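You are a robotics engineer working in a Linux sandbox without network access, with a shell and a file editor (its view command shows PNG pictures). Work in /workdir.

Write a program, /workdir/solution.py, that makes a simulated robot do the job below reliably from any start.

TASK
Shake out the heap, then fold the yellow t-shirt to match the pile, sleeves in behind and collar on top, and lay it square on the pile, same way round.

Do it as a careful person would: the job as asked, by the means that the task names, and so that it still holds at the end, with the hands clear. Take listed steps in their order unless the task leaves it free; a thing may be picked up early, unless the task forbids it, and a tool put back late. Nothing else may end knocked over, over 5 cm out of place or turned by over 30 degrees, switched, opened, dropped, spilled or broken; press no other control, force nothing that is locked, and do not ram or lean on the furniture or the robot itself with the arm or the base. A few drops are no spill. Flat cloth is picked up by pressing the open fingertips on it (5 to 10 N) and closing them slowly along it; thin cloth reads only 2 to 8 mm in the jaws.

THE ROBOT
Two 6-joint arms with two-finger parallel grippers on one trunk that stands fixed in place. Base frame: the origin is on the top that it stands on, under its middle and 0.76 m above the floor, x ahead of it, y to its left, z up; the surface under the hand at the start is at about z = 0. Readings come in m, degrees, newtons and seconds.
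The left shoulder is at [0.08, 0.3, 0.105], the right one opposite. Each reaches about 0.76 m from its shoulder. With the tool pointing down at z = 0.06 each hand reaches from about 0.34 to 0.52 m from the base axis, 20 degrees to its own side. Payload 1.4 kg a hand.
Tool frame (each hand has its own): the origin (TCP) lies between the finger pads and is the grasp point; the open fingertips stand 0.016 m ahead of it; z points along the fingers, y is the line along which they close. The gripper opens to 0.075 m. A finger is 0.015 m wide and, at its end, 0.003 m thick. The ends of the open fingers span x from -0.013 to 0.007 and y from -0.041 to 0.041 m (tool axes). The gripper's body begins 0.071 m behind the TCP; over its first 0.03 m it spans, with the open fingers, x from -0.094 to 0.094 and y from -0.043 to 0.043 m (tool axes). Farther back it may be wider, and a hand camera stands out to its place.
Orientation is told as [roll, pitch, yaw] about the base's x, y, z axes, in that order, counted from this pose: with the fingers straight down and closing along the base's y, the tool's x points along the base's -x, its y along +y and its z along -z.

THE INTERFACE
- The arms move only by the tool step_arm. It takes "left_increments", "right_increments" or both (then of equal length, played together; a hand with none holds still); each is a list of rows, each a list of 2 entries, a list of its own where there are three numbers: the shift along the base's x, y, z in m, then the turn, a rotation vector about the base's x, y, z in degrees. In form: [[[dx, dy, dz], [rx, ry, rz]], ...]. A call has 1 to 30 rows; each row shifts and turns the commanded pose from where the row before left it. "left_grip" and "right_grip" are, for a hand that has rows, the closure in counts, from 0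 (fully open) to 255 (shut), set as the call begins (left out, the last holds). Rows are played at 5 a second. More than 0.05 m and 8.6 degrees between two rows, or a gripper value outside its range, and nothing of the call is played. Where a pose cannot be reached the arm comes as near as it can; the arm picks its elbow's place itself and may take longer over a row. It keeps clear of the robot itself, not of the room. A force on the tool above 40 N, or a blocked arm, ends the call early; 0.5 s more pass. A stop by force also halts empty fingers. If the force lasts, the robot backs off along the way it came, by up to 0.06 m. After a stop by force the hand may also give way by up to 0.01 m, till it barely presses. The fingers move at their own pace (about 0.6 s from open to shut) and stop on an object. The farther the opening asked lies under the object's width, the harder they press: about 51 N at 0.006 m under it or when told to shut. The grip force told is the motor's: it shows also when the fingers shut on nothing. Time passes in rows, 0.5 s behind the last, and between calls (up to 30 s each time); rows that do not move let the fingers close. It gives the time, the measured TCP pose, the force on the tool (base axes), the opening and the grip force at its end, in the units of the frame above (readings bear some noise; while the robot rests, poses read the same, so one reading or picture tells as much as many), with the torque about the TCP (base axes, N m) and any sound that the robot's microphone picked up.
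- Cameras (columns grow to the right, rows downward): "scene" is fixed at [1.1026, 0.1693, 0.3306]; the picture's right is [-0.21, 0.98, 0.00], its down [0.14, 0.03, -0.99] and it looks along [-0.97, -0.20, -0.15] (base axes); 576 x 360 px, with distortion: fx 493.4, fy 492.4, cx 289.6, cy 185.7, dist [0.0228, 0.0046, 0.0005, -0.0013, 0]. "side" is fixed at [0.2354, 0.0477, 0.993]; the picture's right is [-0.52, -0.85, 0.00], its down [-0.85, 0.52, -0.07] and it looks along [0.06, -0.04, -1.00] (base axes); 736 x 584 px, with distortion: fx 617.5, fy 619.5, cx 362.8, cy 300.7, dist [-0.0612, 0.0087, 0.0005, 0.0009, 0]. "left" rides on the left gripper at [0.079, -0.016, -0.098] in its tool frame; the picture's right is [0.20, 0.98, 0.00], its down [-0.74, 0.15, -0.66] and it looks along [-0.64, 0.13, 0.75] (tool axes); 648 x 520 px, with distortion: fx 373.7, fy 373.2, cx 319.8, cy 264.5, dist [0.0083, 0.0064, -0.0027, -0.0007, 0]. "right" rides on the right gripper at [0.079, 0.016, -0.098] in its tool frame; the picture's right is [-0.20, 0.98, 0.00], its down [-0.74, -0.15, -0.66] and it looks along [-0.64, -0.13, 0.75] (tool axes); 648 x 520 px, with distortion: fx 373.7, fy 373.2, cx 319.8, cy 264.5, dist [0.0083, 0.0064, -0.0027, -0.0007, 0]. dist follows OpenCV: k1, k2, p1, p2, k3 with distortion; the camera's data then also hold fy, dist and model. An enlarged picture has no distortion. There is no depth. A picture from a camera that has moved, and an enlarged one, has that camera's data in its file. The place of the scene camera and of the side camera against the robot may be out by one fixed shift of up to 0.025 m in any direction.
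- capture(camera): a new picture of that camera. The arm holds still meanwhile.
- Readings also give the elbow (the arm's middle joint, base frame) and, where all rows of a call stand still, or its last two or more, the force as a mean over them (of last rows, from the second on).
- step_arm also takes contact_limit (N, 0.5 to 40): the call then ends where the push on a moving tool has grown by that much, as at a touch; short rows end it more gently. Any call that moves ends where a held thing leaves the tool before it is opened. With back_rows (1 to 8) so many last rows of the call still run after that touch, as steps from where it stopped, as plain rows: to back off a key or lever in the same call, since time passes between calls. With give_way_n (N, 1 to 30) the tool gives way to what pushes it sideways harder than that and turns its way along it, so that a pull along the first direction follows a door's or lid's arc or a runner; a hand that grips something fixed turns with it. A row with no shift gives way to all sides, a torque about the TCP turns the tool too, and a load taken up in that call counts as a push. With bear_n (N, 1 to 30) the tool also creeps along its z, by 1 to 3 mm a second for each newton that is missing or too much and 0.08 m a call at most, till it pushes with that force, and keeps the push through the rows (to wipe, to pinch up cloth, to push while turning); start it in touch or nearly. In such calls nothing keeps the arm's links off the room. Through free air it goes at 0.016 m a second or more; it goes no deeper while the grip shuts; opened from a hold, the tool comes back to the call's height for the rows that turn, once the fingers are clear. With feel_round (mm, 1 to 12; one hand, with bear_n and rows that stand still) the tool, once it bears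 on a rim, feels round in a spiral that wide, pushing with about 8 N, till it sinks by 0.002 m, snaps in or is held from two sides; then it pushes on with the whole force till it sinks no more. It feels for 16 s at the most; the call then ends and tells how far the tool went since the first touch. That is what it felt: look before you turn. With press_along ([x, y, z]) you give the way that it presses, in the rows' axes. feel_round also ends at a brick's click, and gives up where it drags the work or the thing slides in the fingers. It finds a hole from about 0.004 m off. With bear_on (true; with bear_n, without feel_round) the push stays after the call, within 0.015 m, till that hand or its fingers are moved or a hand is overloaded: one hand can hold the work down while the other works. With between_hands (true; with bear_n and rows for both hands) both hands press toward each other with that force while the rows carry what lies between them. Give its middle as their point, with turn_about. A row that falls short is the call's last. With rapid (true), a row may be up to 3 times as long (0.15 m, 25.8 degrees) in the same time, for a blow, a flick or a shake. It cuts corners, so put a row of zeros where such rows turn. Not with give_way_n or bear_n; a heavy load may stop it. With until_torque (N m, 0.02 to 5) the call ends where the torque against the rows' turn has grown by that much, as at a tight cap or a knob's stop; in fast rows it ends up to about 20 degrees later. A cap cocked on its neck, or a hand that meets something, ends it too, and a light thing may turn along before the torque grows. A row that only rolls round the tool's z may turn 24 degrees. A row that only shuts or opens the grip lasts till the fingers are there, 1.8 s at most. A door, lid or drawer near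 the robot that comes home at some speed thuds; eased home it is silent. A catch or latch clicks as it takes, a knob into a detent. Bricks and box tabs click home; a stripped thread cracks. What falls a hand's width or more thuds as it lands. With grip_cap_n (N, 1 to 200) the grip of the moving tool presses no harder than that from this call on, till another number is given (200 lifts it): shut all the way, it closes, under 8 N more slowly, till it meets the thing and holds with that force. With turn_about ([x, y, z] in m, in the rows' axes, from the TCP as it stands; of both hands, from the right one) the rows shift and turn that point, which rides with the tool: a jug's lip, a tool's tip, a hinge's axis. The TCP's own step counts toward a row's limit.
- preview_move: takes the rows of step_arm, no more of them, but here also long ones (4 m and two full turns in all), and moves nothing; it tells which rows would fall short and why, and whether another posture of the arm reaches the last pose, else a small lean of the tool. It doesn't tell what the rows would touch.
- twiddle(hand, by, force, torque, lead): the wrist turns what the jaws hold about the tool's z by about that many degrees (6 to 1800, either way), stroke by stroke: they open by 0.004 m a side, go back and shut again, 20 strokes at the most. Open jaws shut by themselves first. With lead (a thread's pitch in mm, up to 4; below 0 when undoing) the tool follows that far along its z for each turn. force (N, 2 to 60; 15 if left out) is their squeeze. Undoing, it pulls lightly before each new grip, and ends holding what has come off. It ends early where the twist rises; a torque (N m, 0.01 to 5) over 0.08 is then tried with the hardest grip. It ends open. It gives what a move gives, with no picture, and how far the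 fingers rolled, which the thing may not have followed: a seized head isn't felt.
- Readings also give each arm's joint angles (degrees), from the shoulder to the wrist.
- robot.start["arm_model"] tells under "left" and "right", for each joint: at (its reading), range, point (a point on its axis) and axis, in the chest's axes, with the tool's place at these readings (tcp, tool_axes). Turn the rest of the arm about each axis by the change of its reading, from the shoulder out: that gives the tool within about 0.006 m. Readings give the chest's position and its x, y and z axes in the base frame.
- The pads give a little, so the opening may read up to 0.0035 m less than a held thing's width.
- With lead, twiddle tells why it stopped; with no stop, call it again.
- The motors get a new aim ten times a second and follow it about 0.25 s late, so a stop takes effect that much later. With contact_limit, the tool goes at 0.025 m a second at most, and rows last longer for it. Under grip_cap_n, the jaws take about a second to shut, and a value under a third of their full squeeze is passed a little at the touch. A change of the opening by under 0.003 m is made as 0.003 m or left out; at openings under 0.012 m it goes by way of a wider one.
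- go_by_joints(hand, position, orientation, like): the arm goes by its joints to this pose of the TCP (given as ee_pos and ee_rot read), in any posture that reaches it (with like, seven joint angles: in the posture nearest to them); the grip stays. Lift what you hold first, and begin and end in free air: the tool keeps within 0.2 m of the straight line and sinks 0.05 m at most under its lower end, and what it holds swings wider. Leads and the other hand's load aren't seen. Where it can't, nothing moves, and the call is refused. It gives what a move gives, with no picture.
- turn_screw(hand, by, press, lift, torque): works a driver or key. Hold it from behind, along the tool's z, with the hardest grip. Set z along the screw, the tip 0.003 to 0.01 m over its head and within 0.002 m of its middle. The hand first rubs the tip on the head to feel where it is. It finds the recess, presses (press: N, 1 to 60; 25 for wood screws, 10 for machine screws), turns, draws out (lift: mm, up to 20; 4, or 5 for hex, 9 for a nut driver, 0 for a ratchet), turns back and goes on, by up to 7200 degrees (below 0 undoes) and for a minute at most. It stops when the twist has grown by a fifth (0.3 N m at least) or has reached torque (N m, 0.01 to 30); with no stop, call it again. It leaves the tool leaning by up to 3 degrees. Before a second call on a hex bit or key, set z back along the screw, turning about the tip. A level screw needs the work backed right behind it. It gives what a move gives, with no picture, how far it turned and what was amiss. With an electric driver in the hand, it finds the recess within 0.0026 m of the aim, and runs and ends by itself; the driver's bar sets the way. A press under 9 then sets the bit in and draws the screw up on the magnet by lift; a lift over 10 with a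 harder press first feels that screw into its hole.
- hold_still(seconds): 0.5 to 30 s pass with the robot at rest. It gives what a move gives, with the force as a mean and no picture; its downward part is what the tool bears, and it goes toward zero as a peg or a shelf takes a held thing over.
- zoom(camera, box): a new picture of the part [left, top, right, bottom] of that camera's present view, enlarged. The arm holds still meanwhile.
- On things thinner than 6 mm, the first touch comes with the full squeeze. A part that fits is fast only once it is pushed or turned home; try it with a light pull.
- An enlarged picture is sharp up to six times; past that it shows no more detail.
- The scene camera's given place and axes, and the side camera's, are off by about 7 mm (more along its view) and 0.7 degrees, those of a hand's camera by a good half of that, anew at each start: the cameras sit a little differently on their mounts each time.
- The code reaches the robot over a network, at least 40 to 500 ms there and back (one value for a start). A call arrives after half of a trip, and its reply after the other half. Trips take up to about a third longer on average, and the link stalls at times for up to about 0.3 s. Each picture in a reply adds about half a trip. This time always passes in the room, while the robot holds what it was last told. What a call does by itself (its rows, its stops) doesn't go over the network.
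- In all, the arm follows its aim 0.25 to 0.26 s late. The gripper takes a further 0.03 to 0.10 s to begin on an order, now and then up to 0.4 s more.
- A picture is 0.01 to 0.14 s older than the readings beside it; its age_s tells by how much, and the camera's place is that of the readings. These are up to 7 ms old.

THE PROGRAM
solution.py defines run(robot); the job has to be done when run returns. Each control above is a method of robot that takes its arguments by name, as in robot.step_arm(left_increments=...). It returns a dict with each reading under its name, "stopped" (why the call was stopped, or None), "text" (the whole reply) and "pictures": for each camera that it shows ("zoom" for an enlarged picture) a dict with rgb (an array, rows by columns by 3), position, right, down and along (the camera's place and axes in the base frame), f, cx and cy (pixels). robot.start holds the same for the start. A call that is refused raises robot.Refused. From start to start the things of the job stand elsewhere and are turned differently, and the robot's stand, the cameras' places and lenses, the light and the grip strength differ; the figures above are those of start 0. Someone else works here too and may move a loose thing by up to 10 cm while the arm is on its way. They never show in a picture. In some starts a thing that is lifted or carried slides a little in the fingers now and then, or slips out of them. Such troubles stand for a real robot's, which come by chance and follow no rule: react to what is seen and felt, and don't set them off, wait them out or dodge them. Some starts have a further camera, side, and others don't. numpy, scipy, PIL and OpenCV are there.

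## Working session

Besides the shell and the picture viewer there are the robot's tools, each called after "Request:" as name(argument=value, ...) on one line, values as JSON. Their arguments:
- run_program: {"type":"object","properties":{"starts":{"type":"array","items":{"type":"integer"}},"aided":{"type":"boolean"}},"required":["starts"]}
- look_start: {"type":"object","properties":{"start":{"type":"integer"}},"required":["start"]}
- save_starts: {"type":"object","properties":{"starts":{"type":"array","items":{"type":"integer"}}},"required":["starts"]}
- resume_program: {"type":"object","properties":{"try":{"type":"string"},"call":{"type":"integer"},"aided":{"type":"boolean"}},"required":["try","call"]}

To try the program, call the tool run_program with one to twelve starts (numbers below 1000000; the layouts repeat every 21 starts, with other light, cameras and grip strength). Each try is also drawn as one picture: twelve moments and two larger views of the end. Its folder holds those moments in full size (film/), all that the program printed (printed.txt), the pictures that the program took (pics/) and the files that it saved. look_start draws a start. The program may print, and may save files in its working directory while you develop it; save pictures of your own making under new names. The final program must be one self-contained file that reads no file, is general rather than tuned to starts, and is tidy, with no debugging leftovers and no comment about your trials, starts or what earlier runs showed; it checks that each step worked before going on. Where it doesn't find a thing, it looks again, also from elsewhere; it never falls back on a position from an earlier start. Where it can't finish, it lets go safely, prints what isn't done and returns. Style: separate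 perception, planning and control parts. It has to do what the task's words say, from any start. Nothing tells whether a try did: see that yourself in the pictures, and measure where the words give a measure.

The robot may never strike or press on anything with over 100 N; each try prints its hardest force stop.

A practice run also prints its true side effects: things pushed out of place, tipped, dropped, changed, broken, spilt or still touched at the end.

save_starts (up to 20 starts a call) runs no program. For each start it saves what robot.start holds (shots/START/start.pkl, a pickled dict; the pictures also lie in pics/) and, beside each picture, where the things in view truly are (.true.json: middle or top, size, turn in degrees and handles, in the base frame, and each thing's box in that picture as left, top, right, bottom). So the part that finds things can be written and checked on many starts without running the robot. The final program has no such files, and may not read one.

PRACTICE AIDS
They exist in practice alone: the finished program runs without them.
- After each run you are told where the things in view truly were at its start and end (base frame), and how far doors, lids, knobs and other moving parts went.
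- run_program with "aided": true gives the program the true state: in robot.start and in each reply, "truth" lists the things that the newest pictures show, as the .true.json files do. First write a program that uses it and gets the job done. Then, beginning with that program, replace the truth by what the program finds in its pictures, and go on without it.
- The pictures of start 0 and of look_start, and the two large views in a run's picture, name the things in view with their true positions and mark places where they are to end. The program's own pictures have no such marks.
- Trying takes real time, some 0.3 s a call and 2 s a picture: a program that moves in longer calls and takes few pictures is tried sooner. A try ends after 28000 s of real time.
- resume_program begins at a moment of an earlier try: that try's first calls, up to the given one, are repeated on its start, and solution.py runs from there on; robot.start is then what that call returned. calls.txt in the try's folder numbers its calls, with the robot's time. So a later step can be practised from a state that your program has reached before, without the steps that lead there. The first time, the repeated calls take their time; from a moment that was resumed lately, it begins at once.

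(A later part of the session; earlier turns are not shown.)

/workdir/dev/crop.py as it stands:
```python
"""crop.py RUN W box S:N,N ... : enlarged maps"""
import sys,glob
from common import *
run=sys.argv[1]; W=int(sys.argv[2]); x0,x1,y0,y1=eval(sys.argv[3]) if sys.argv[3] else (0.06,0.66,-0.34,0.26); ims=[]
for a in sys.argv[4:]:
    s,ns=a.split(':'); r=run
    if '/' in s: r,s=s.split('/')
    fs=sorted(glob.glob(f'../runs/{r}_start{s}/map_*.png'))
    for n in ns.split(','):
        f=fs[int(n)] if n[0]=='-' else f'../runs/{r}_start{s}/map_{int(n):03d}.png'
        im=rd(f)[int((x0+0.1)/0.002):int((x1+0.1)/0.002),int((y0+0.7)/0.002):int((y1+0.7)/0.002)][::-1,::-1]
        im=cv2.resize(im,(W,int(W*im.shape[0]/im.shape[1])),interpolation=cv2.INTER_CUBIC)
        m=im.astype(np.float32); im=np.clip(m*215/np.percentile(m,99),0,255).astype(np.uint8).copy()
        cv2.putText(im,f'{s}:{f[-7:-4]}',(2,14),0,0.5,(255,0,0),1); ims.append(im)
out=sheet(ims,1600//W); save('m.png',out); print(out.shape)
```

Request:
run_program(starts=[26,27,31,2,4,19,3,12,16,34,39,20], aided=true)

```text
start 26: the program ran to its end; ended at 205 s after 110 calls; force stops 0; side effects: none; picture: runs/029_start26/film.png
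truly, at the start (base frame, m): yellow t-shirt middle [0.229, 0.043, 0.033], its own corners (two of the hem, then the upper outer ends) [[0.153, 0.037, 0.002], [0.206, 0.045, 0.001], [0.267, -0.055, 0.001], [0.172, 0.115, 0.001]], the middle of its top edge [0.304, 0.012, 0.003], 18% lying open; folded blue t-shirt middle [0.299, 0.301, 0.031], turned -70.0 degrees; folded green t-shirt middle [0.301, 0.296, 0.01], turned -73.0 degrees; water carafe middle [0.66, 0.378, 0.105], turned 180.0 degrees; glass middle [0.657, 0.221, 0.045], turned -178.0 degrees; orange middle [0.57, 0.563, 0.038], turned -177.0 degrees; fruit bowl middle [0.605, 0.553, 0.036], turned -180.0 degrees; apple middle [0.642, 0.554, 0.037], turned -179.0 degrees
truly, at the end (base frame, m): yellow t-shirt middle [0.265, 0.257, 0.047], its own corners (two of the hem, then the upper outer ends) [[0.3, 0.16, 0.016], [0.182, 0.08, 0.002], [0.369, 0.251, 0.042], [0.201, 0.331, 0.043]], the middle of its top edge [0.378, 0.363, 0.044], 41% lying open; folded blue t-shirt middle [0.298, 0.302, 0.031], turned -71.0 degrees; folded green t-shirt middle [0.301, 0.296, 0.01], turned -73.0 degrees; water carafe middle [0.66, 0.378, 0.105], turned 180.0 degrees; glass middle [0.657, 0.221, 0.045], turned -178.0 degrees

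start 27: the program ran to its end; ended at 155 s after 102 calls; force stops 1, the hardest at 47 N; side effects: none; picture: runs/029_start27/film.png
truly, at the start (base frame, m): yellow t-shirt middle [0.198, 0.059, 0.033], its own corners (two of the hem, then the upper outer ends) [[0.131, 0.022, 0.002], [0.176, 0.05, 0.001], [0.273, -0.016, 0.001], [0.117, 0.102, 0.001]], the middle of its top edge [0.279, 0.061, 0.003], 19% lying open; folded blue t-shirt middle [0.307, 0.287, 0.031], turned -88.0 degrees; folded green t-shirt middle [0.307, 0.279, 0.01], turned -90.0 degrees; glass middle [0.631, 0.273, 0.045], turned 171.0 degrees; water carafe middle [0.66, 0.378, 0.105], turned 180.0 degrees; orange middle [0.57, 0.563, 0.038], turned -177.0 degrees; fruit bowl middle [0.605, 0.553, 0.036], turned -180.0 degrees; apple middle [0.642, 0.554, 0.037], turned -179.0 degrees
truly, at the end (base frame, m): yellow t-shirt middle [0.326, 0.016, 0.02], its own corners (two of the hem, then the upper outer ends) [[0.32, 0.075, 0.001], [0.351, -0.052, 0.006], [0.373, 0.002, 0.031], [0.375, 0.042, 0.007]], the middle of its top edge [0.437, -0.024, 0.009], 32% lying open; folded blue t-shirt middle [0.295, 0.303, 0.031], turned -87.0 degrees; folded green t-shirt middle [0.303, 0.287, 0.01], turned -89.0 degrees; water carafe middle [0.66, 0.378, 0.105], turned 180.0 degrees; glass middle [0.631, 0.273, 0.045], turned 171.0 degrees

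start 31: the program ran to its end; ended at 135 s after 80 calls; force stops 0; side effects: none; picture: runs/029_start31/film.png
truly, at the start (base frame, m): yellow t-shirt middle [0.165, 0.072, 0.033], its own corners (two of the hem, then the upper outer ends) [[0.093, 0.046, 0.002], [0.142, 0.067, 0.001], [0.228, -0.013, 0.001], [0.091, 0.127, 0.001]], the middle of its top edge [0.246, 0.062, 0.003], 19% lying open; folded blue t-shirt middle [0.356, 0.271, 0.031], turned -80.0 degrees; folded green t-shirt middle [0.359, 0.269, 0.01], turned -83.0 degrees; water carafe middle [0.66, 0.378, 0.105], turned 180.0 degrees; glass middle [0.665, 0.228, 0.045], turned 174.0 degrees; orange middle [0.569, 0.566, 0.038], turned -178.0 degrees; fruit bowl middle [0.604, 0.556, 0.036], turned 179.0 degrees; apple middle [0.641, 0.557, 0.037], turned 180.0 degrees
truly, at the end (base frame, m): yellow t-shirt middle [0.295, -0.011, 0.015], its own corners (two of the hem, then the upper outer ends) [[0.394, 0.079, 0.01], [0.292, -0.113, 0.008], [0.348, -0.075, 0.003], [0.381, 0.042, 0.006]], the middle of its top edge [0.408, -0.046, 0.003], 37% lying open; folded blue t-shirt middle [0.362, 0.274, 0.031], turned -78.0 degrees; folded green t-shirt middle [0.36, 0.27, 0.01], turned -82.0 degrees; water carafe middle [0.66, 0.378, 0.105], turned 180.0 degrees; glass middle [0.665, 0.228, 0.045], turned 174.0 degrees

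start 2: the program ran to its end; ended at 208 s after 119 calls; force stops 0; side effects: none; picture: runs/029_start2/film.png
truly, at the start (base frame, m): yellow t-shirt middle [0.205, 0.066, 0.033], its own corners (two of the hem, then the upper outer ends) [[0.131, 0.049, 0.002], [0.182, 0.064, 0.001], [0.257, -0.027, 0.001], [0.139, 0.129, 0.001]], the middle of its top edge [0.284, 0.045, 0.003], 19% lying open; folded blue t-shirt middle [0.339, 0.272, 0.031], turned -100.0 degrees; folded green t-shirt middle [0.336, 0.259, 0.01], turned -102.0 degrees; glass middle [0.635, 0.228, 0.045], turned -174.0 degrees; water carafe middle [0.66, 0.378, 0.105], turned 180.0 degrees; orange middle [0.57, 0.563, 0.038], turned -177.0 degrees; fruit bowl middle [0.605, 0.553, 0.036], turned -180.0 degrees; apple middle [0.642, 0.554, 0.037], turned -179.0 degrees
truly, at the end (base frame, m): yellow t-shirt middle [0.305, 0.236, 0.047], its own corners (two of the hem, then the upper outer ends) [[0.361, 0.13, 0.015], [0.226, 0.094, 0.019], [0.303, 0.25, 0.052], [0.33, 0.301, 0.055]], the middle of its top edge [0.438, 0.267, 0.053], 39% lying open; folded blue t-shirt middle [0.34, 0.272, 0.031], turned -100.0 degrees; folded green t-shirt middle [0.336, 0.259, 0.01], turned -102.0 degrees; water carafe middle [0.66, 0.378, 0.105], turned 180.0 degrees; glass middle [0.635, 0.228, 0.045], turned -174.0 degrees

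start 4: the program ran to its end; ended at 181 s after 108 calls; force stops 0; side effects: none; picture: runs/029_start4/film.png
truly, at the start (base frame, m): yellow t-shirt middle [0.204, 0.036, 0.033], its own corners (two of the hem, then the upper outer ends) [[0.127, 0.039, 0.002], [0.181, 0.04, 0.001], [0.229, -0.067, 0.001], [0.157, 0.115, 0.001]], the middle of its top edge [0.274, -0.005, 0.003], 19% lying open; folded blue t-shirt middle [0.324, 0.264, 0.031], turned -67.0 degrees; folded green t-shirt middle [0.326, 0.256, 0.01], turned -70.0 degrees; glass middle [0.616, 0.263, 0.045], turned -170.0 degrees; water carafe middle [0.66, 0.378, 0.105], turned 180.0 degrees; orange middle [0.57, 0.563, 0.038], turned -177.0 degrees; fruit bowl middle [0.605, 0.553, 0.036], turned -180.0 degrees; apple middle [0.642, 0.554, 0.037], turned -179.0 degrees
truly, at the end (base frame, m): yellow t-shirt middle [0.294, 0.215, 0.046], its own corners (two of the hem, then the upper outer ends) [[0.322, 0.114, 0.006], [0.242, 0.039, 0.002], [0.339, 0.193, 0.055], [0.343, 0.327, 0.042]], the middle of its top edge [0.394, 0.318, 0.046], 39% lying open; folded blue t-shirt middle [0.329, 0.273, 0.031], turned -69.0 degrees; folded green t-shirt middle [0.326, 0.26, 0.01], turned -70.0 degrees; glass middle [0.616, 0.263, 0.045], turned -170.0 degrees; water carafe middle [0.66, 0.378, 0.105], turned 180.0 degrees

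start 19: the program ran to its end; ended at 161 s after 88 calls; force stops 0; side effects: none; picture: runs/029_start19/film.png
truly, at the start (base frame, m): yellow t-shirt middle [0.228, 0.044, 0.033], its own corners (two of the hem, then the upper outer ends) [[0.153, 0.031, 0.002], [0.205, 0.043, 0.001], [0.275, -0.051, 0.001], [0.166, 0.111, 0.001]], the middle of its top edge [0.306, 0.019, 0.003], 19% lying open; folded blue t-shirt middle [0.338, 0.268, 0.031], turned -95.0 degrees; folded green t-shirt middle [0.336, 0.255, 0.01], turned -97.0 degrees; glass middle [0.609, 0.256, 0.045], turned 162.0 degrees; water carafe middle [0.66, 0.378, 0.105], turned 180.0 degrees; orange middle [0.57, 0.563, 0.038], turned -177.0 degrees; fruit bowl middle [0.605, 0.553, 0.036], turned -180.0 degrees; apple middle [0.642, 0.554, 0.037], turned -179.0 degrees
truly, at the end (base frame, m): yellow t-shirt middle [0.359, -0.079, 0.011], its own corners (two of the hem, then the upper outer ends) [[0.171, 0.019, 0.002], [0.139, -0.177, 0.005], [0.445, -0.064, 0.007], [0.458, -0.054, 0.02]], the middle of its top edge [0.524, -0.114, 0.016], 51% lying open; folded blue t-shirt middle [0.339, 0.268, 0.031], turned -95.0 degrees; folded green t-shirt middle [0.336, 0.255, 0.01], turned -97.0 degrees; glass middle [0.609, 0.256, 0.045], turned 162.0 degrees; water carafe middle [0.66, 0.378, 0.105], turned 180.0 degrees

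start 3: the program ran to its end; ended at 228 s after 125 calls; force stops 0; side effects: none; picture: runs/029_start3/film.png
truly, at the start (base frame, m): yellow t-shirt middle [0.361, -0.055, 0.033], its own corners (two of the hem, then the upper outer ends) [[0.395, 0.014, 0.002], [0.374, -0.035, 0.001], [0.257, -0.037, 0.001], [0.452, -0.043, 0.001]], the middle of its top edge [0.296, -0.103, 0.003], 19% lying open; folded blue t-shirt middle [0.418, -0.363, 0.031], turned 121.0 degrees; folded green t-shirt middle [0.414, -0.354, 0.01], turned 119.0 degrees; glass middle [0.146, -0.525, 0.045], turned 47.0 degrees; water carafe middle [0.225, -0.663, 0.105], turned 45.0 degrees; orange middle [0.419, -0.73, 0.038], turned 48.0 degrees
truly, at the end (base frame, m): yellow t-shirt middle [0.32, 0.002, 0.016], its own corners (two of the hem, then the upper outer ends) [[0.425, -0.054, 0.006], [0.25, -0.068, 0.006], [0.31, -0.048, 0.005], [0.368, -0.032, 0.011]], the middle of its top edge [0.298, -0.116, 0.002], 33% lying open; folded blue t-shirt middle [0.418, -0.363, 0.031], turned 121.0 degrees; folded green t-shirt middle [0.414, -0.354, 0.01], turned 119.0 degrees; glass middle [0.146, -0.525, 0.045], turned 47.0 degrees

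start 12: the program ran to its end; ended at 209 s after 106 calls; force stops 0; side effects: none; picture: runs/029_start12/film.png
truly, at the start (base frame, m): yellow t-shirt middle [0.287, -0.062, 0.033], its own corners (two of the hem, then the upper outer ends) [[0.316, 0.009, 0.002], [0.298, -0.042, 0.001], [0.181, -0.051, 0.001], [0.377, -0.044, 0.001]], the middle of its top edge [0.225, -0.114, 0.003], 19% lying open; folded blue t-shirt middle [0.325, -0.364, 0.031], turned 166.0 degrees; folded green t-shirt middle [0.316, -0.357, 0.01], turned 163.0 degrees; glass middle [0.075, -0.583, 0.045], turned 27.0 degrees; water carafe middle [0.154, -0.663, 0.105], turned 45.0 degrees; orange middle [0.349, -0.73, 0.038], turned 48.0 degrees
truly, at the end (base frame, m): yellow t-shirt middle [0.322, -0.058, 0.007], its own corners (two of the hem, then the upper outer ends) [[0.139, -0.122, 0.029], [0.18, 0.155, 0.017], [0.473, 0.064, 0.005], [0.37, -0.256, 0.058]], the middle of its top edge [0.508, -0.135, 0.002], 82% lying open; folded blue t-shirt middle [0.325, -0.364, 0.031], turned 166.0 degrees; folded green t-shirt middle [0.316, -0.357, 0.01], turned 163.0 degrees

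start 16: the program ran to its end; ended at 207 s after 121 calls; force stops 0; side effects: none; picture: runs/029_start16/film.png
truly, at the start (base frame, m): yellow t-shirt middle [0.364, 0.028, 0.033], its own corners (two of the hem, then the upper outer ends) [[0.421, 0.079, 0.002], [0.383, 0.041, 0.001], [0.274, 0.083, 0.001], [0.453, 0.005, 0.001]], the middle of its top edge [0.285, 0.007, 0.003], 19% lying open; folded blue t-shirt middle [0.427, -0.306, 0.031], turned 155.0 degrees; folded green t-shirt middle [0.421, -0.303, 0.01], turned 152.0 degrees; glass middle [0.166, -0.472, 0.045], turned 82.0 degrees; water carafe middle [0.225, -0.593, 0.105], turned 45.0 degrees; orange middle [0.419, -0.659, 0.038], turned 48.0 degrees; fruit bowl middle [0.387, -0.677, 0.036], turned 45.0 degrees; apple middle [0.362, -0.704, 0.037], turned 46.0 degrees
truly, at the end (base frame, m): yellow t-shirt middle [0.338, -0.008, 0.015], its own corners (two of the hem, then the upper outer ends) [[0.465, 0.013, 0.002], [0.296, -0.048, 0.001], [0.293, -0.075, 0.013], [0.407, -0.072, 0.001]], the middle of its top edge [0.319, -0.125, 0.002], 38% lying open; folded blue t-shirt middle [0.427, -0.306, 0.031], turned 155.0 degrees; folded green t-shirt middle [0.421, -0.303, 0.01], turned 152.0 degrees; glass middle [0.166, -0.472, 0.045], turned 82.0 degrees; water carafe middle [0.225, -0.593, 0.105], turned 45.0 degrees

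start 34: the program ran to its end; ended at 226 s after 120 calls; force stops 0; side effects: none; picture: runs/029_start34/film.png
truly, at the start (base frame, m): yellow t-shirt middle [0.249, 0.01, 0.033], its own corners (two of the hem, then the upper outer ends) [[0.268, 0.084, 0.002], [0.257, 0.031, 0.001], [0.143, 0.006, 0.001], [0.335, 0.04, 0.001]], the middle of its top edge [0.194, -0.051, 0.003], 19% lying open; folded blue t-shirt middle [0.309, -0.342, 0.031], turned 131.0 degrees; folded green t-shirt middle [0.302, -0.332, 0.01], turned 129.0 degrees; glass middle [0.016, -0.448, 0.045], turned 72.0 degrees; fruit bowl middle [0.246, -0.677, 0.036], turned 45.0 degrees; water carafe middle [0.083, -0.593, 0.105], turned 45.0 degrees
truly, at the end (base frame, m): yellow t-shirt middle [0.334, 0.005, 0.018], its own corners (two of the hem, then the upper outer ends) [[0.362, -0.022, 0.021], [0.255, -0.059, 0.002], [0.293, 0.034, 0.023], [0.438, -0.012, 0.001]], the middle of its top edge [0.377, -0.124, 0.003], 32% lying open; folded blue t-shirt middle [0.309, -0.342, 0.031], turned 131.0 degrees; folded green t-shirt middle [0.302, -0.332, 0.01], turned 129.0 degrees

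start 39: the program ran to its end; ended at 169 s after 94 calls; force stops 0; side effects: none; picture: runs/029_start39/film.png
truly, at the start (base frame, m): yellow t-shirt middle [0.346, -0.015, 0.033], its own corners (two of the hem, then the upper outer ends) [[0.412, 0.024, 0.002], [0.367, -0.006, 0.001], [0.268, 0.057, 0.001], [0.429, -0.055, 0.001]], the middle of its top edge [0.265, -0.02, 0.003], 19% lying open; folded blue t-shirt middle [0.426, -0.307, 0.031], turned 126.0 degrees; folded green t-shirt middle [0.419, -0.295, 0.01], turned 123.0 degrees; glass middle [0.142, -0.511, 0.045], turned 28.0 degrees; water carafe middle [0.225, -0.593, 0.105], turned 45.0 degrees
truly, at the end (base frame, m): yellow t-shirt middle [0.286, -0.04, 0.014], its own corners (two of the hem, then the upper outer ends) [[0.346, 0.07, 0.003], [0.303, -0.131, 0.004], [0.358, -0.093, 0.001], [0.349, -0.041, 0.004]], the middle of its top edge [0.414, -0.018, 0.004], 37% lying open; folded blue t-shirt middle [0.426, -0.307, 0.031], turned 126.0 degrees; folded green t-shirt middle [0.419, -0.295, 0.01], turned 123.0 degrees; water carafe middle [0.225, -0.593, 0.105], turned 45.0 degrees; glass middle [0.142, -0.511, 0.045], turned 28.0 degrees

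start 20: the program ran to its end; ended at 224 s after 96 calls; force stops 0; side effects: none; picture: runs/029_start20/film.png
truly, at the start (base frame, m): yellow t-shirt middle [0.235, -0.056, 0.033], its own corners (two of the hem, then the upper outer ends) [[0.296, -0.011, 0.002], [0.255, -0.045, 0.001], [0.15, 0.008, 0.001], [0.321, -0.088, 0.001]], the middle of its top edge [0.155, -0.069, 0.003], 19% lying open; folded blue t-shirt middle [0.325, -0.264, 0.031], turned 134.0 degrees; folded green t-shirt middle [0.319, -0.256, 0.01], turned 131.0 degrees; orange middle [0.349, -0.659, 0.038], turned 48.0 degrees; glass middle [0.087, -0.5, 0.045], turned 72.0 degrees; water carafe middle [0.154, -0.593, 0.105], turned 45.0 degrees; fruit bowl middle [0.317, -0.677, 0.036], turned 45.0 degrees; apple middle [0.291, -0.704, 0.037], turned 46.0 degrees
truly, at the end (base frame, m): yellow t-shirt middle [0.208, -0.019, 0.011], its own corners (two of the hem, then the upper outer ends) [[0.444, 0.079, 0.002], [0.33, -0.186, 0.052], [0.142, -0.17, 0.002], [0.225, 0.112, 0.021]], the middle of its top edge [0.184, -0.023, 0.019], 60% lying open; folded blue t-shirt middle [0.326, -0.265, 0.031], turned 133.0 degrees; folded green t-shirt middle [0.319, -0.256, 0.01], turned 131.0 degrees; water carafe middle [0.154, -0.593, 0.105], turned 45.0 degrees
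```

```bash
cd /workdir/dev; python3 story.py 029 all 160 "(0.08,0.64,-0.3,0.42)"; grep -E "Not done|Error|STOP" ../runs/029_start*/log.txt | cut -c1-250
```

```text
(1488, 1600, 3)
../runs/029_start12/log.txt:Not done: dev time limit
../runs/029_start16/log.txt:Not done: dev time limit
../runs/029_start19/log.txt:Not done: the t-shirt does not lie neatly on the pile
../runs/029_start2/log.txt:Not done: dev time limit
../runs/029_start20/log.txt:Not done: dev time limit
../runs/029_start26/log.txt:Not done: the t-shirt does not lie neatly on the pile
../runs/029_start27/log.txt:[97] carry   t=146.9 w=1934 |l1 [0.225,0.081,0.042] [-31,32,67] F[-14,10,32] g0.0017 |r1 [0.199,-0.033,0.026] [-27,-38,93] F[1,0,0] g0.0028 ## ['stopped in row 1 (left hand): the force on the tool passed its limit at 47 N 
../runs/029_start27/log.txt:Not done: the t-shirt does not lie neatly on the pile
../runs/029_start3/log.txt:Not done: dev time limit
../runs/029_start31/log.txt:Not done: the t-shirt does not lie neatly on the pile
../runs/029_start34/log.txt:Not done: dev time limit
../runs/029_start39/log.txt:Not done: the t-shirt does not lie neatly on the pile
../runs/029_start4/log.txt:Not done: the t-shirt does not lie neatly on the pile
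```

View /workdir/dev/out/m.png

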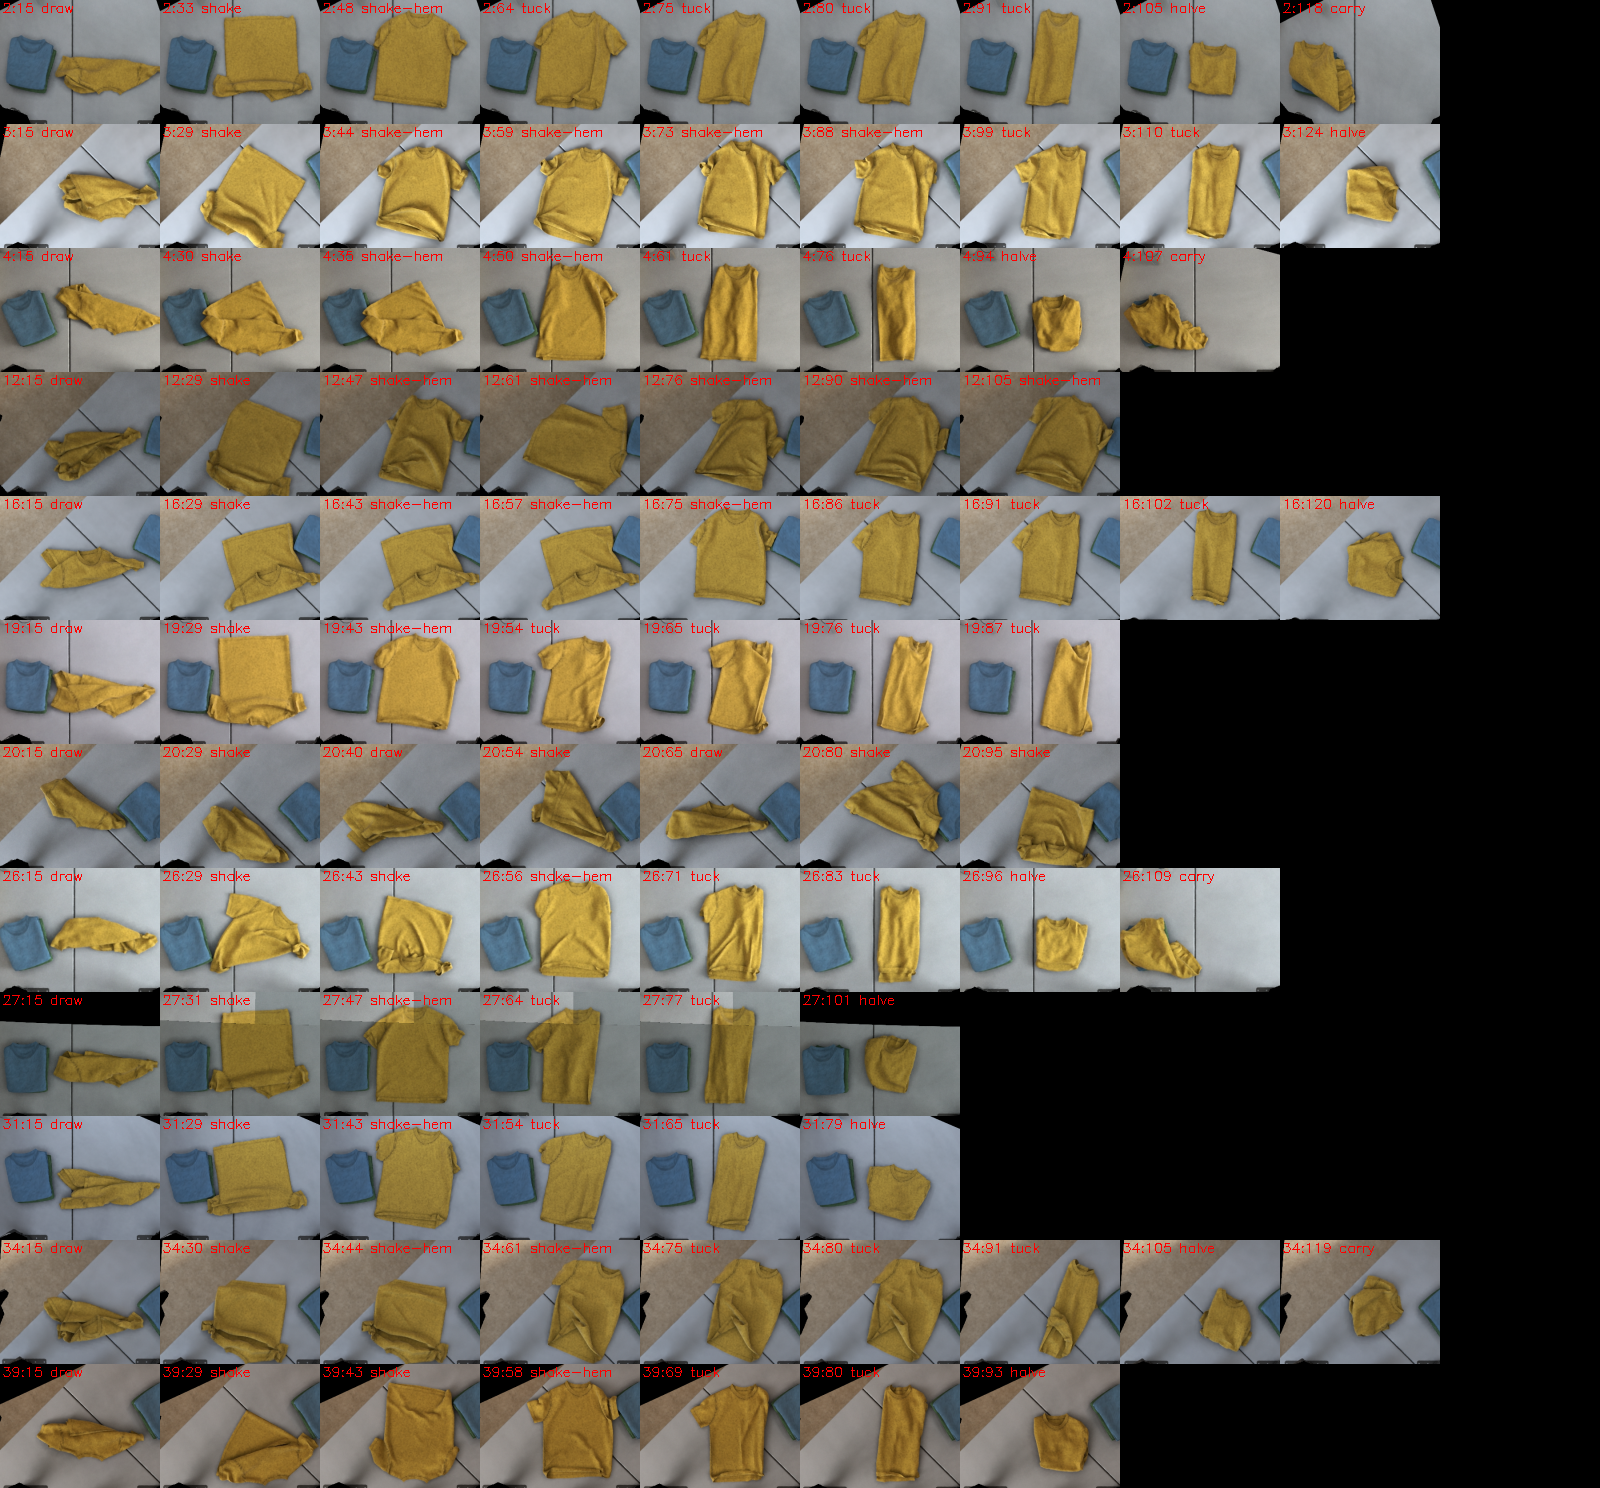

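```bash
cd /workdir/dev; python3 crop.py 029 266 "(0.1,0.62,-0.26,0.2)" 2:48,91,105 4:50,76,94 26:56,83,96 27:47,77,101 31:43,65,79 39:58,80,93 3:88,110,124 16:75,102,120; for s in 2 4 26 27 31 39 3 16; do echo == $s; grep -E "LOOK|find_laid|find_package" ../runs/029_start$s/log.txt | tail -6 | sed -e 's/views.*TRUTH//' | cut -c1-210; done
```

```text
(1200, 1596, 3)
== 2
    find_laid [([0.58,-0.067],168.8),0.404,[1],{1: 0.0058,-1: 0.11},{1: -0.0007,-1: -0.0273},1.0]
    LOOK 91  c [0.387, -0.001, 0.01] top 0.032 open 0.52 neck [0.578, -0.029, 0.009] own [[0.167, 0.073, 0.002], [0.208, -0.019, 0.002], [0.457, -0.043, 0.005], [0.473, -0.056, 0.015]]
    find_laid [([0.585,-0.035],172.1),0.4073,[1,-1],{1: 0.0102,-1: 0.0107},{1: -0.001,-1: 0.0001},1.0]
    LOOK 105  c [0.323, 0.008, 0.017] top 0.044 open 0.3 neck [0.435, 0.0, 0.003] own [[0.426, 0.074, 0.01], [0.369, -0.067, 0.016], [0.357, -0.013, 0.014], [0.365, -0.028, 0.029]]
    find_package [([0.438,-0.01],173.7),0.2236,0.2131,0.0073,True]
    LOOK 118  c [0.305, 0.236, 0.047] top 0.083 open 0.39 neck [0.438, 0.267, 0.053] own [[0.361, 0.13, 0.015], [0.226, 0.094, 0.019], [0.303, 0.25, 0.052], [0.33, 0.301, 0.055]]
== 4
    LOOK 76  c [0.368, -0.021, 0.013] top 0.04 open 0.47 neck [0.552, -0.004, 0.009] own [[0.151, -0.026, 0.007], [0.163, -0.043, 0.007], [0.45, -0.057, 0.001], [0.43, -0.01, 0.003]]
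    find_laid [([0.559,-0.01],-178.5),0.4249,[1,-1],{1: 0.0019,-1: 0.0002},{1: 0.0034,-1: 0.0093},1.0]
    LOOK 94  c [0.3, -0.03, 0.019] top 0.053 open 0.32 neck [0.424, -0.008, 0.002] own [[0.361, 0.0, 0.002], [0.36, -0.098, 0.002], [0.336, -0.074, 0.011], [0.357, -0.027, 0.014]]
    find_package [([0.409,-0.022],177.1),0.2479,0.2239,0.0109,True]
    LOOK 107  c [0.294, 0.215, 0.046] top 0.081 open 0.39 neck [0.394, 0.318, 0.046] own [[0.322, 0.114, 0.006], [0.242, 0.039, 0.002], [0.339, 0.193, 0.055], [0.343, 0.327, 0.042]]
    find_package [([0.381,0.26],-153.0),0.3094,0.2763,0.0151,True]
== 26
    LOOK 83  c [0.361, -0.023, 0.009] top 0.031 open 0.5 neck [0.539, -0.031, 0.006] own [[0.159, 0.029, 0.005], [0.152, -0.05, 0.002], [0.464, -0.068, 0.001], [0.438, -0.033, 0.011]]
    find_laid [([0.55,-0.037],177.8),0.4206,[1,-1],{1: 0.0088,-1: 0.0089},{1: 0.0058,-1: 0.0004},0.9983]
    LOOK 96  c [0.288, -0.028, 0.015] top 0.038 open 0.33 neck [0.406, -0.014, 0.006] own [[0.347, 0.032, 0.012], [0.318, -0.088, 0.002], [0.331, -0.116, 0.001], [0.324, -0.052, 0.006]]
    find_package [([0.404,-0.042],177.6),0.2359,0.223,0.0105,True]
    LOOK 109  c [0.265, 0.257, 0.047] top 0.082 open 0.41 neck [0.378, 0.363, 0.044] own [[0.3, 0.16, 0.016], [0.182, 0.08, 0.002], [0.369, 0.251, 0.042], [0.201, 0.331, 0.043]]
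    find_package [([0.375,0.272],-164.5),0.3045,0.3141,0.0155,False]
== 27
    LOOK 64  c [0.366, 0.015, 0.008] top 0.029 open 0.7 neck [0.559, -0.024, 0.006] own [[0.142, 0.142, 0.002], [0.163, 0.004, 0.005], [0.472, -0.007, 0.001], [0.438, 0.2, 0.001]]
    find_laid [([0.563,-0.038],173.6),0.4253,[1],{1: 0.0072,-1: 0.1436},{1: -0.0015,-1: -0.0273},0.9976]
    LOOK 77  c [0.374, 0.015, 0.01] top 0.036 open 0.54 neck [0.57, 0.004, 0.003] own [[0.143, 0.085, 0.002], [0.169, 0.019, 0.003], [0.472, 0.002, 0.001], [0.446, 0.016, 0.005]]
    find_laid [([0.567,-0.011],173.7),0.4263,[1,-1],{1: 0.01,-1: 0.0111},{1: -0.0021,-1: -0.0036},1.0]
    LOOK 101  c [0.326, 0.016, 0.02] top 0.053 open 0.32 neck [0.437, -0.024, 0.009] own [[0.32, 0.075, 0.001], [0.351, -0.052, 0.006], [0.373, 0.002, 0.031], [0.375, 0.042, 0.007]]
    find_package [([0.428,-0.003],168.0),0.2419,0.2227,0.012,True]
== 31
    LOOK 54  c [0.371, -0.019, 0.006] top 0.03 open 0.73 neck [0.551, -0.092, 0.002] own [[0.179, 0.15, 0.015], [0.152, -0.054, 0.002], [0.47, -0.036, 0.007], [0.492, 0.15, 0.004]]
    find_laid [([0.557,-0.097],167.0),0.4296,[1],{1: 0.0064,-1: 0.1409},{1: -0.0006,-1: -0.0555},1.0]
    LOOK 65  c [0.369, -0.014, 0.008] top 0.028 open 0.55 neck [0.553, -0.056, 0.002] own [[0.161, 0.069, 0.002], [0.152, -0.024, 0.001], [0.477, -0.014, 0.006], [0.467, -0.044, 0.013]]
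    find_laid [([0.557,-0.055],168.8),0.4315,[1,-1],{1: 0.015,-1: 0.0151},{1: -0.007,-1: -0.0068},1.0]
    LOOK 79  c [0.295, -0.011, 0.015] top 0.041 open 0.37 neck [0.408, -0.046, 0.003] own [[0.394, 0.079, 0.01], [0.292, -0.113, 0.008], [0.348, -0.075, 0.003], [0.381, 0.042, 0.006]]
    find_package [([0.405,-0.045],162.9),0.2293,0.2776,0.0166,False]
== 39
    LOOK 69  c [0.349, -0.034, 0.006] top 0.033 open 0.75 neck [0.542, -0.052, 0.002] own [[0.131, 0.077, 0.02], [0.142, -0.078, 0.001], [0.492, -0.08, 0.001], [0.444, 0.178, 0.017]]
    find_laid [([0.544,-0.075],174.9),0.4286,[1],{1: 0.0109,-1: 0.1679},{1: 0.0012,-1: -0.0512},0.9988]
    LOOK 80  c [0.346, -0.046, 0.008] top 0.028 open 0.55 neck [0.542, -0.033, 0.008] own [[0.146, 0.034, 0.001], [0.143, -0.068, 0.002], [0.492, -0.079, 0.001], [0.398, -0.038, 0.001]]
    find_laid [([0.537,-0.065],172.7),0.424,[1,-1],{1: 0.0176,-1: 0.0133},{1: -0.0041,-1: -0.008},0.9965]
    LOOK 93  c [0.286, -0.04, 0.014] top 0.04 open 0.37 neck [0.414, -0.018, 0.004] own [[0.346, 0.07, 0.003], [0.303, -0.131, 0.004], [0.358, -0.093, 0.001], [0.349, -0.041, 0.004]]
    find_package [([0.389,-0.068],159.8),0.2548,0.2768,0.0172,False]
== 3
    find_laid [([0.544,-0.048],169.8),0.4201,[],{1: 0.0886,-1: 0.1172},{1: -0.0569,-1: -0.0234},0.9963]
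    LOOK 99  c [0.34, -0.014, 0.007] top 0.027 open 0.67 neck [0.529, -0.065, 0.007] own [[0.17, 0.102, 0.016], [0.126, -0.011, 0.002], [0.451, -0.049, 0.001], [0.442, 0.148, 0.001]]
    find_laid [([0.54,-0.068],170.0),0.4176,[1],{1: 0.0086,-1: 0.1317},{1: -0.0018,-1: -0.0209},0.9963]
    LOOK 110  c [0.343, -0.016, 0.008] top 0.034 open 0.55 neck [0.536, -0.049, 0.002] own [[0.162, 0.071, 0.002], [0.13, -0.005, 0.002], [0.454, -0.045, 0.001], [0.443, -0.017, 0.011]]
    find_laid [([0.547,-0.025],172.5),0.4176,[1,-1],{1: 0.0193,-1: 0.0195},{1: -0.0047,-1: -0.0051},0.9983]
    LOOK 124  c [0.32, 0.002, 0.016] top 0.04 open 0.33 neck [0.298, -0.116, 0.002] own [[0.425, -0.054, 0.006], [0.25, -0.068, 0.006], [0.31, -0.048, 0.005], [0.368, -0.032, 0.011]]
== 16
    find_laid [([0.567,-0.044],174.5),0.4067,[1],{1: 0.0046,-1: 0.1251},{1: 0.0058,-1: -0.027},1.0]
    LOOK 91  c [0.374, 0.003, 0.008] top 0.026 open 0.65 neck [0.565, -0.044, 0.002] own [[0.212, 0.143, 0.009], [0.161, -0.041, 0.002], [0.458, -0.011, 0.003], [0.433, 0.151, 0.001]]
    find_laid [([0.567,-0.044],174.5),0.4067,[1],{1: 0.0046,-1: 0.1251},{1: 0.0058,-1: -0.027},1.0]
    LOOK 102  c [0.382, -0.003, 0.009] top 0.032 open 0.48 neck [0.57, -0.027, 0.006] own [[0.198, 0.067, 0.001], [0.163, -0.021, 0.002], [0.462, 0.003, 0.003], [0.482, -0.053, 0.006]]
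    find_laid [([0.573,-0.023],174.9),0.4088,[1,-1],{1: 0.0062,-1: 0.0061},{1: 0.0008,-1: 0.0036},1.0]
    LOOK 120  c [0.338, -0.008, 0.015] top 0.042 open 0.38 neck [0.319, -0.125, 0.002] own [[0.465, 0.013, 0.002], [0.296, -0.048, 0.001], [0.293, -0.075, 0.013], [0.407, -0.072, 0.001]]
```

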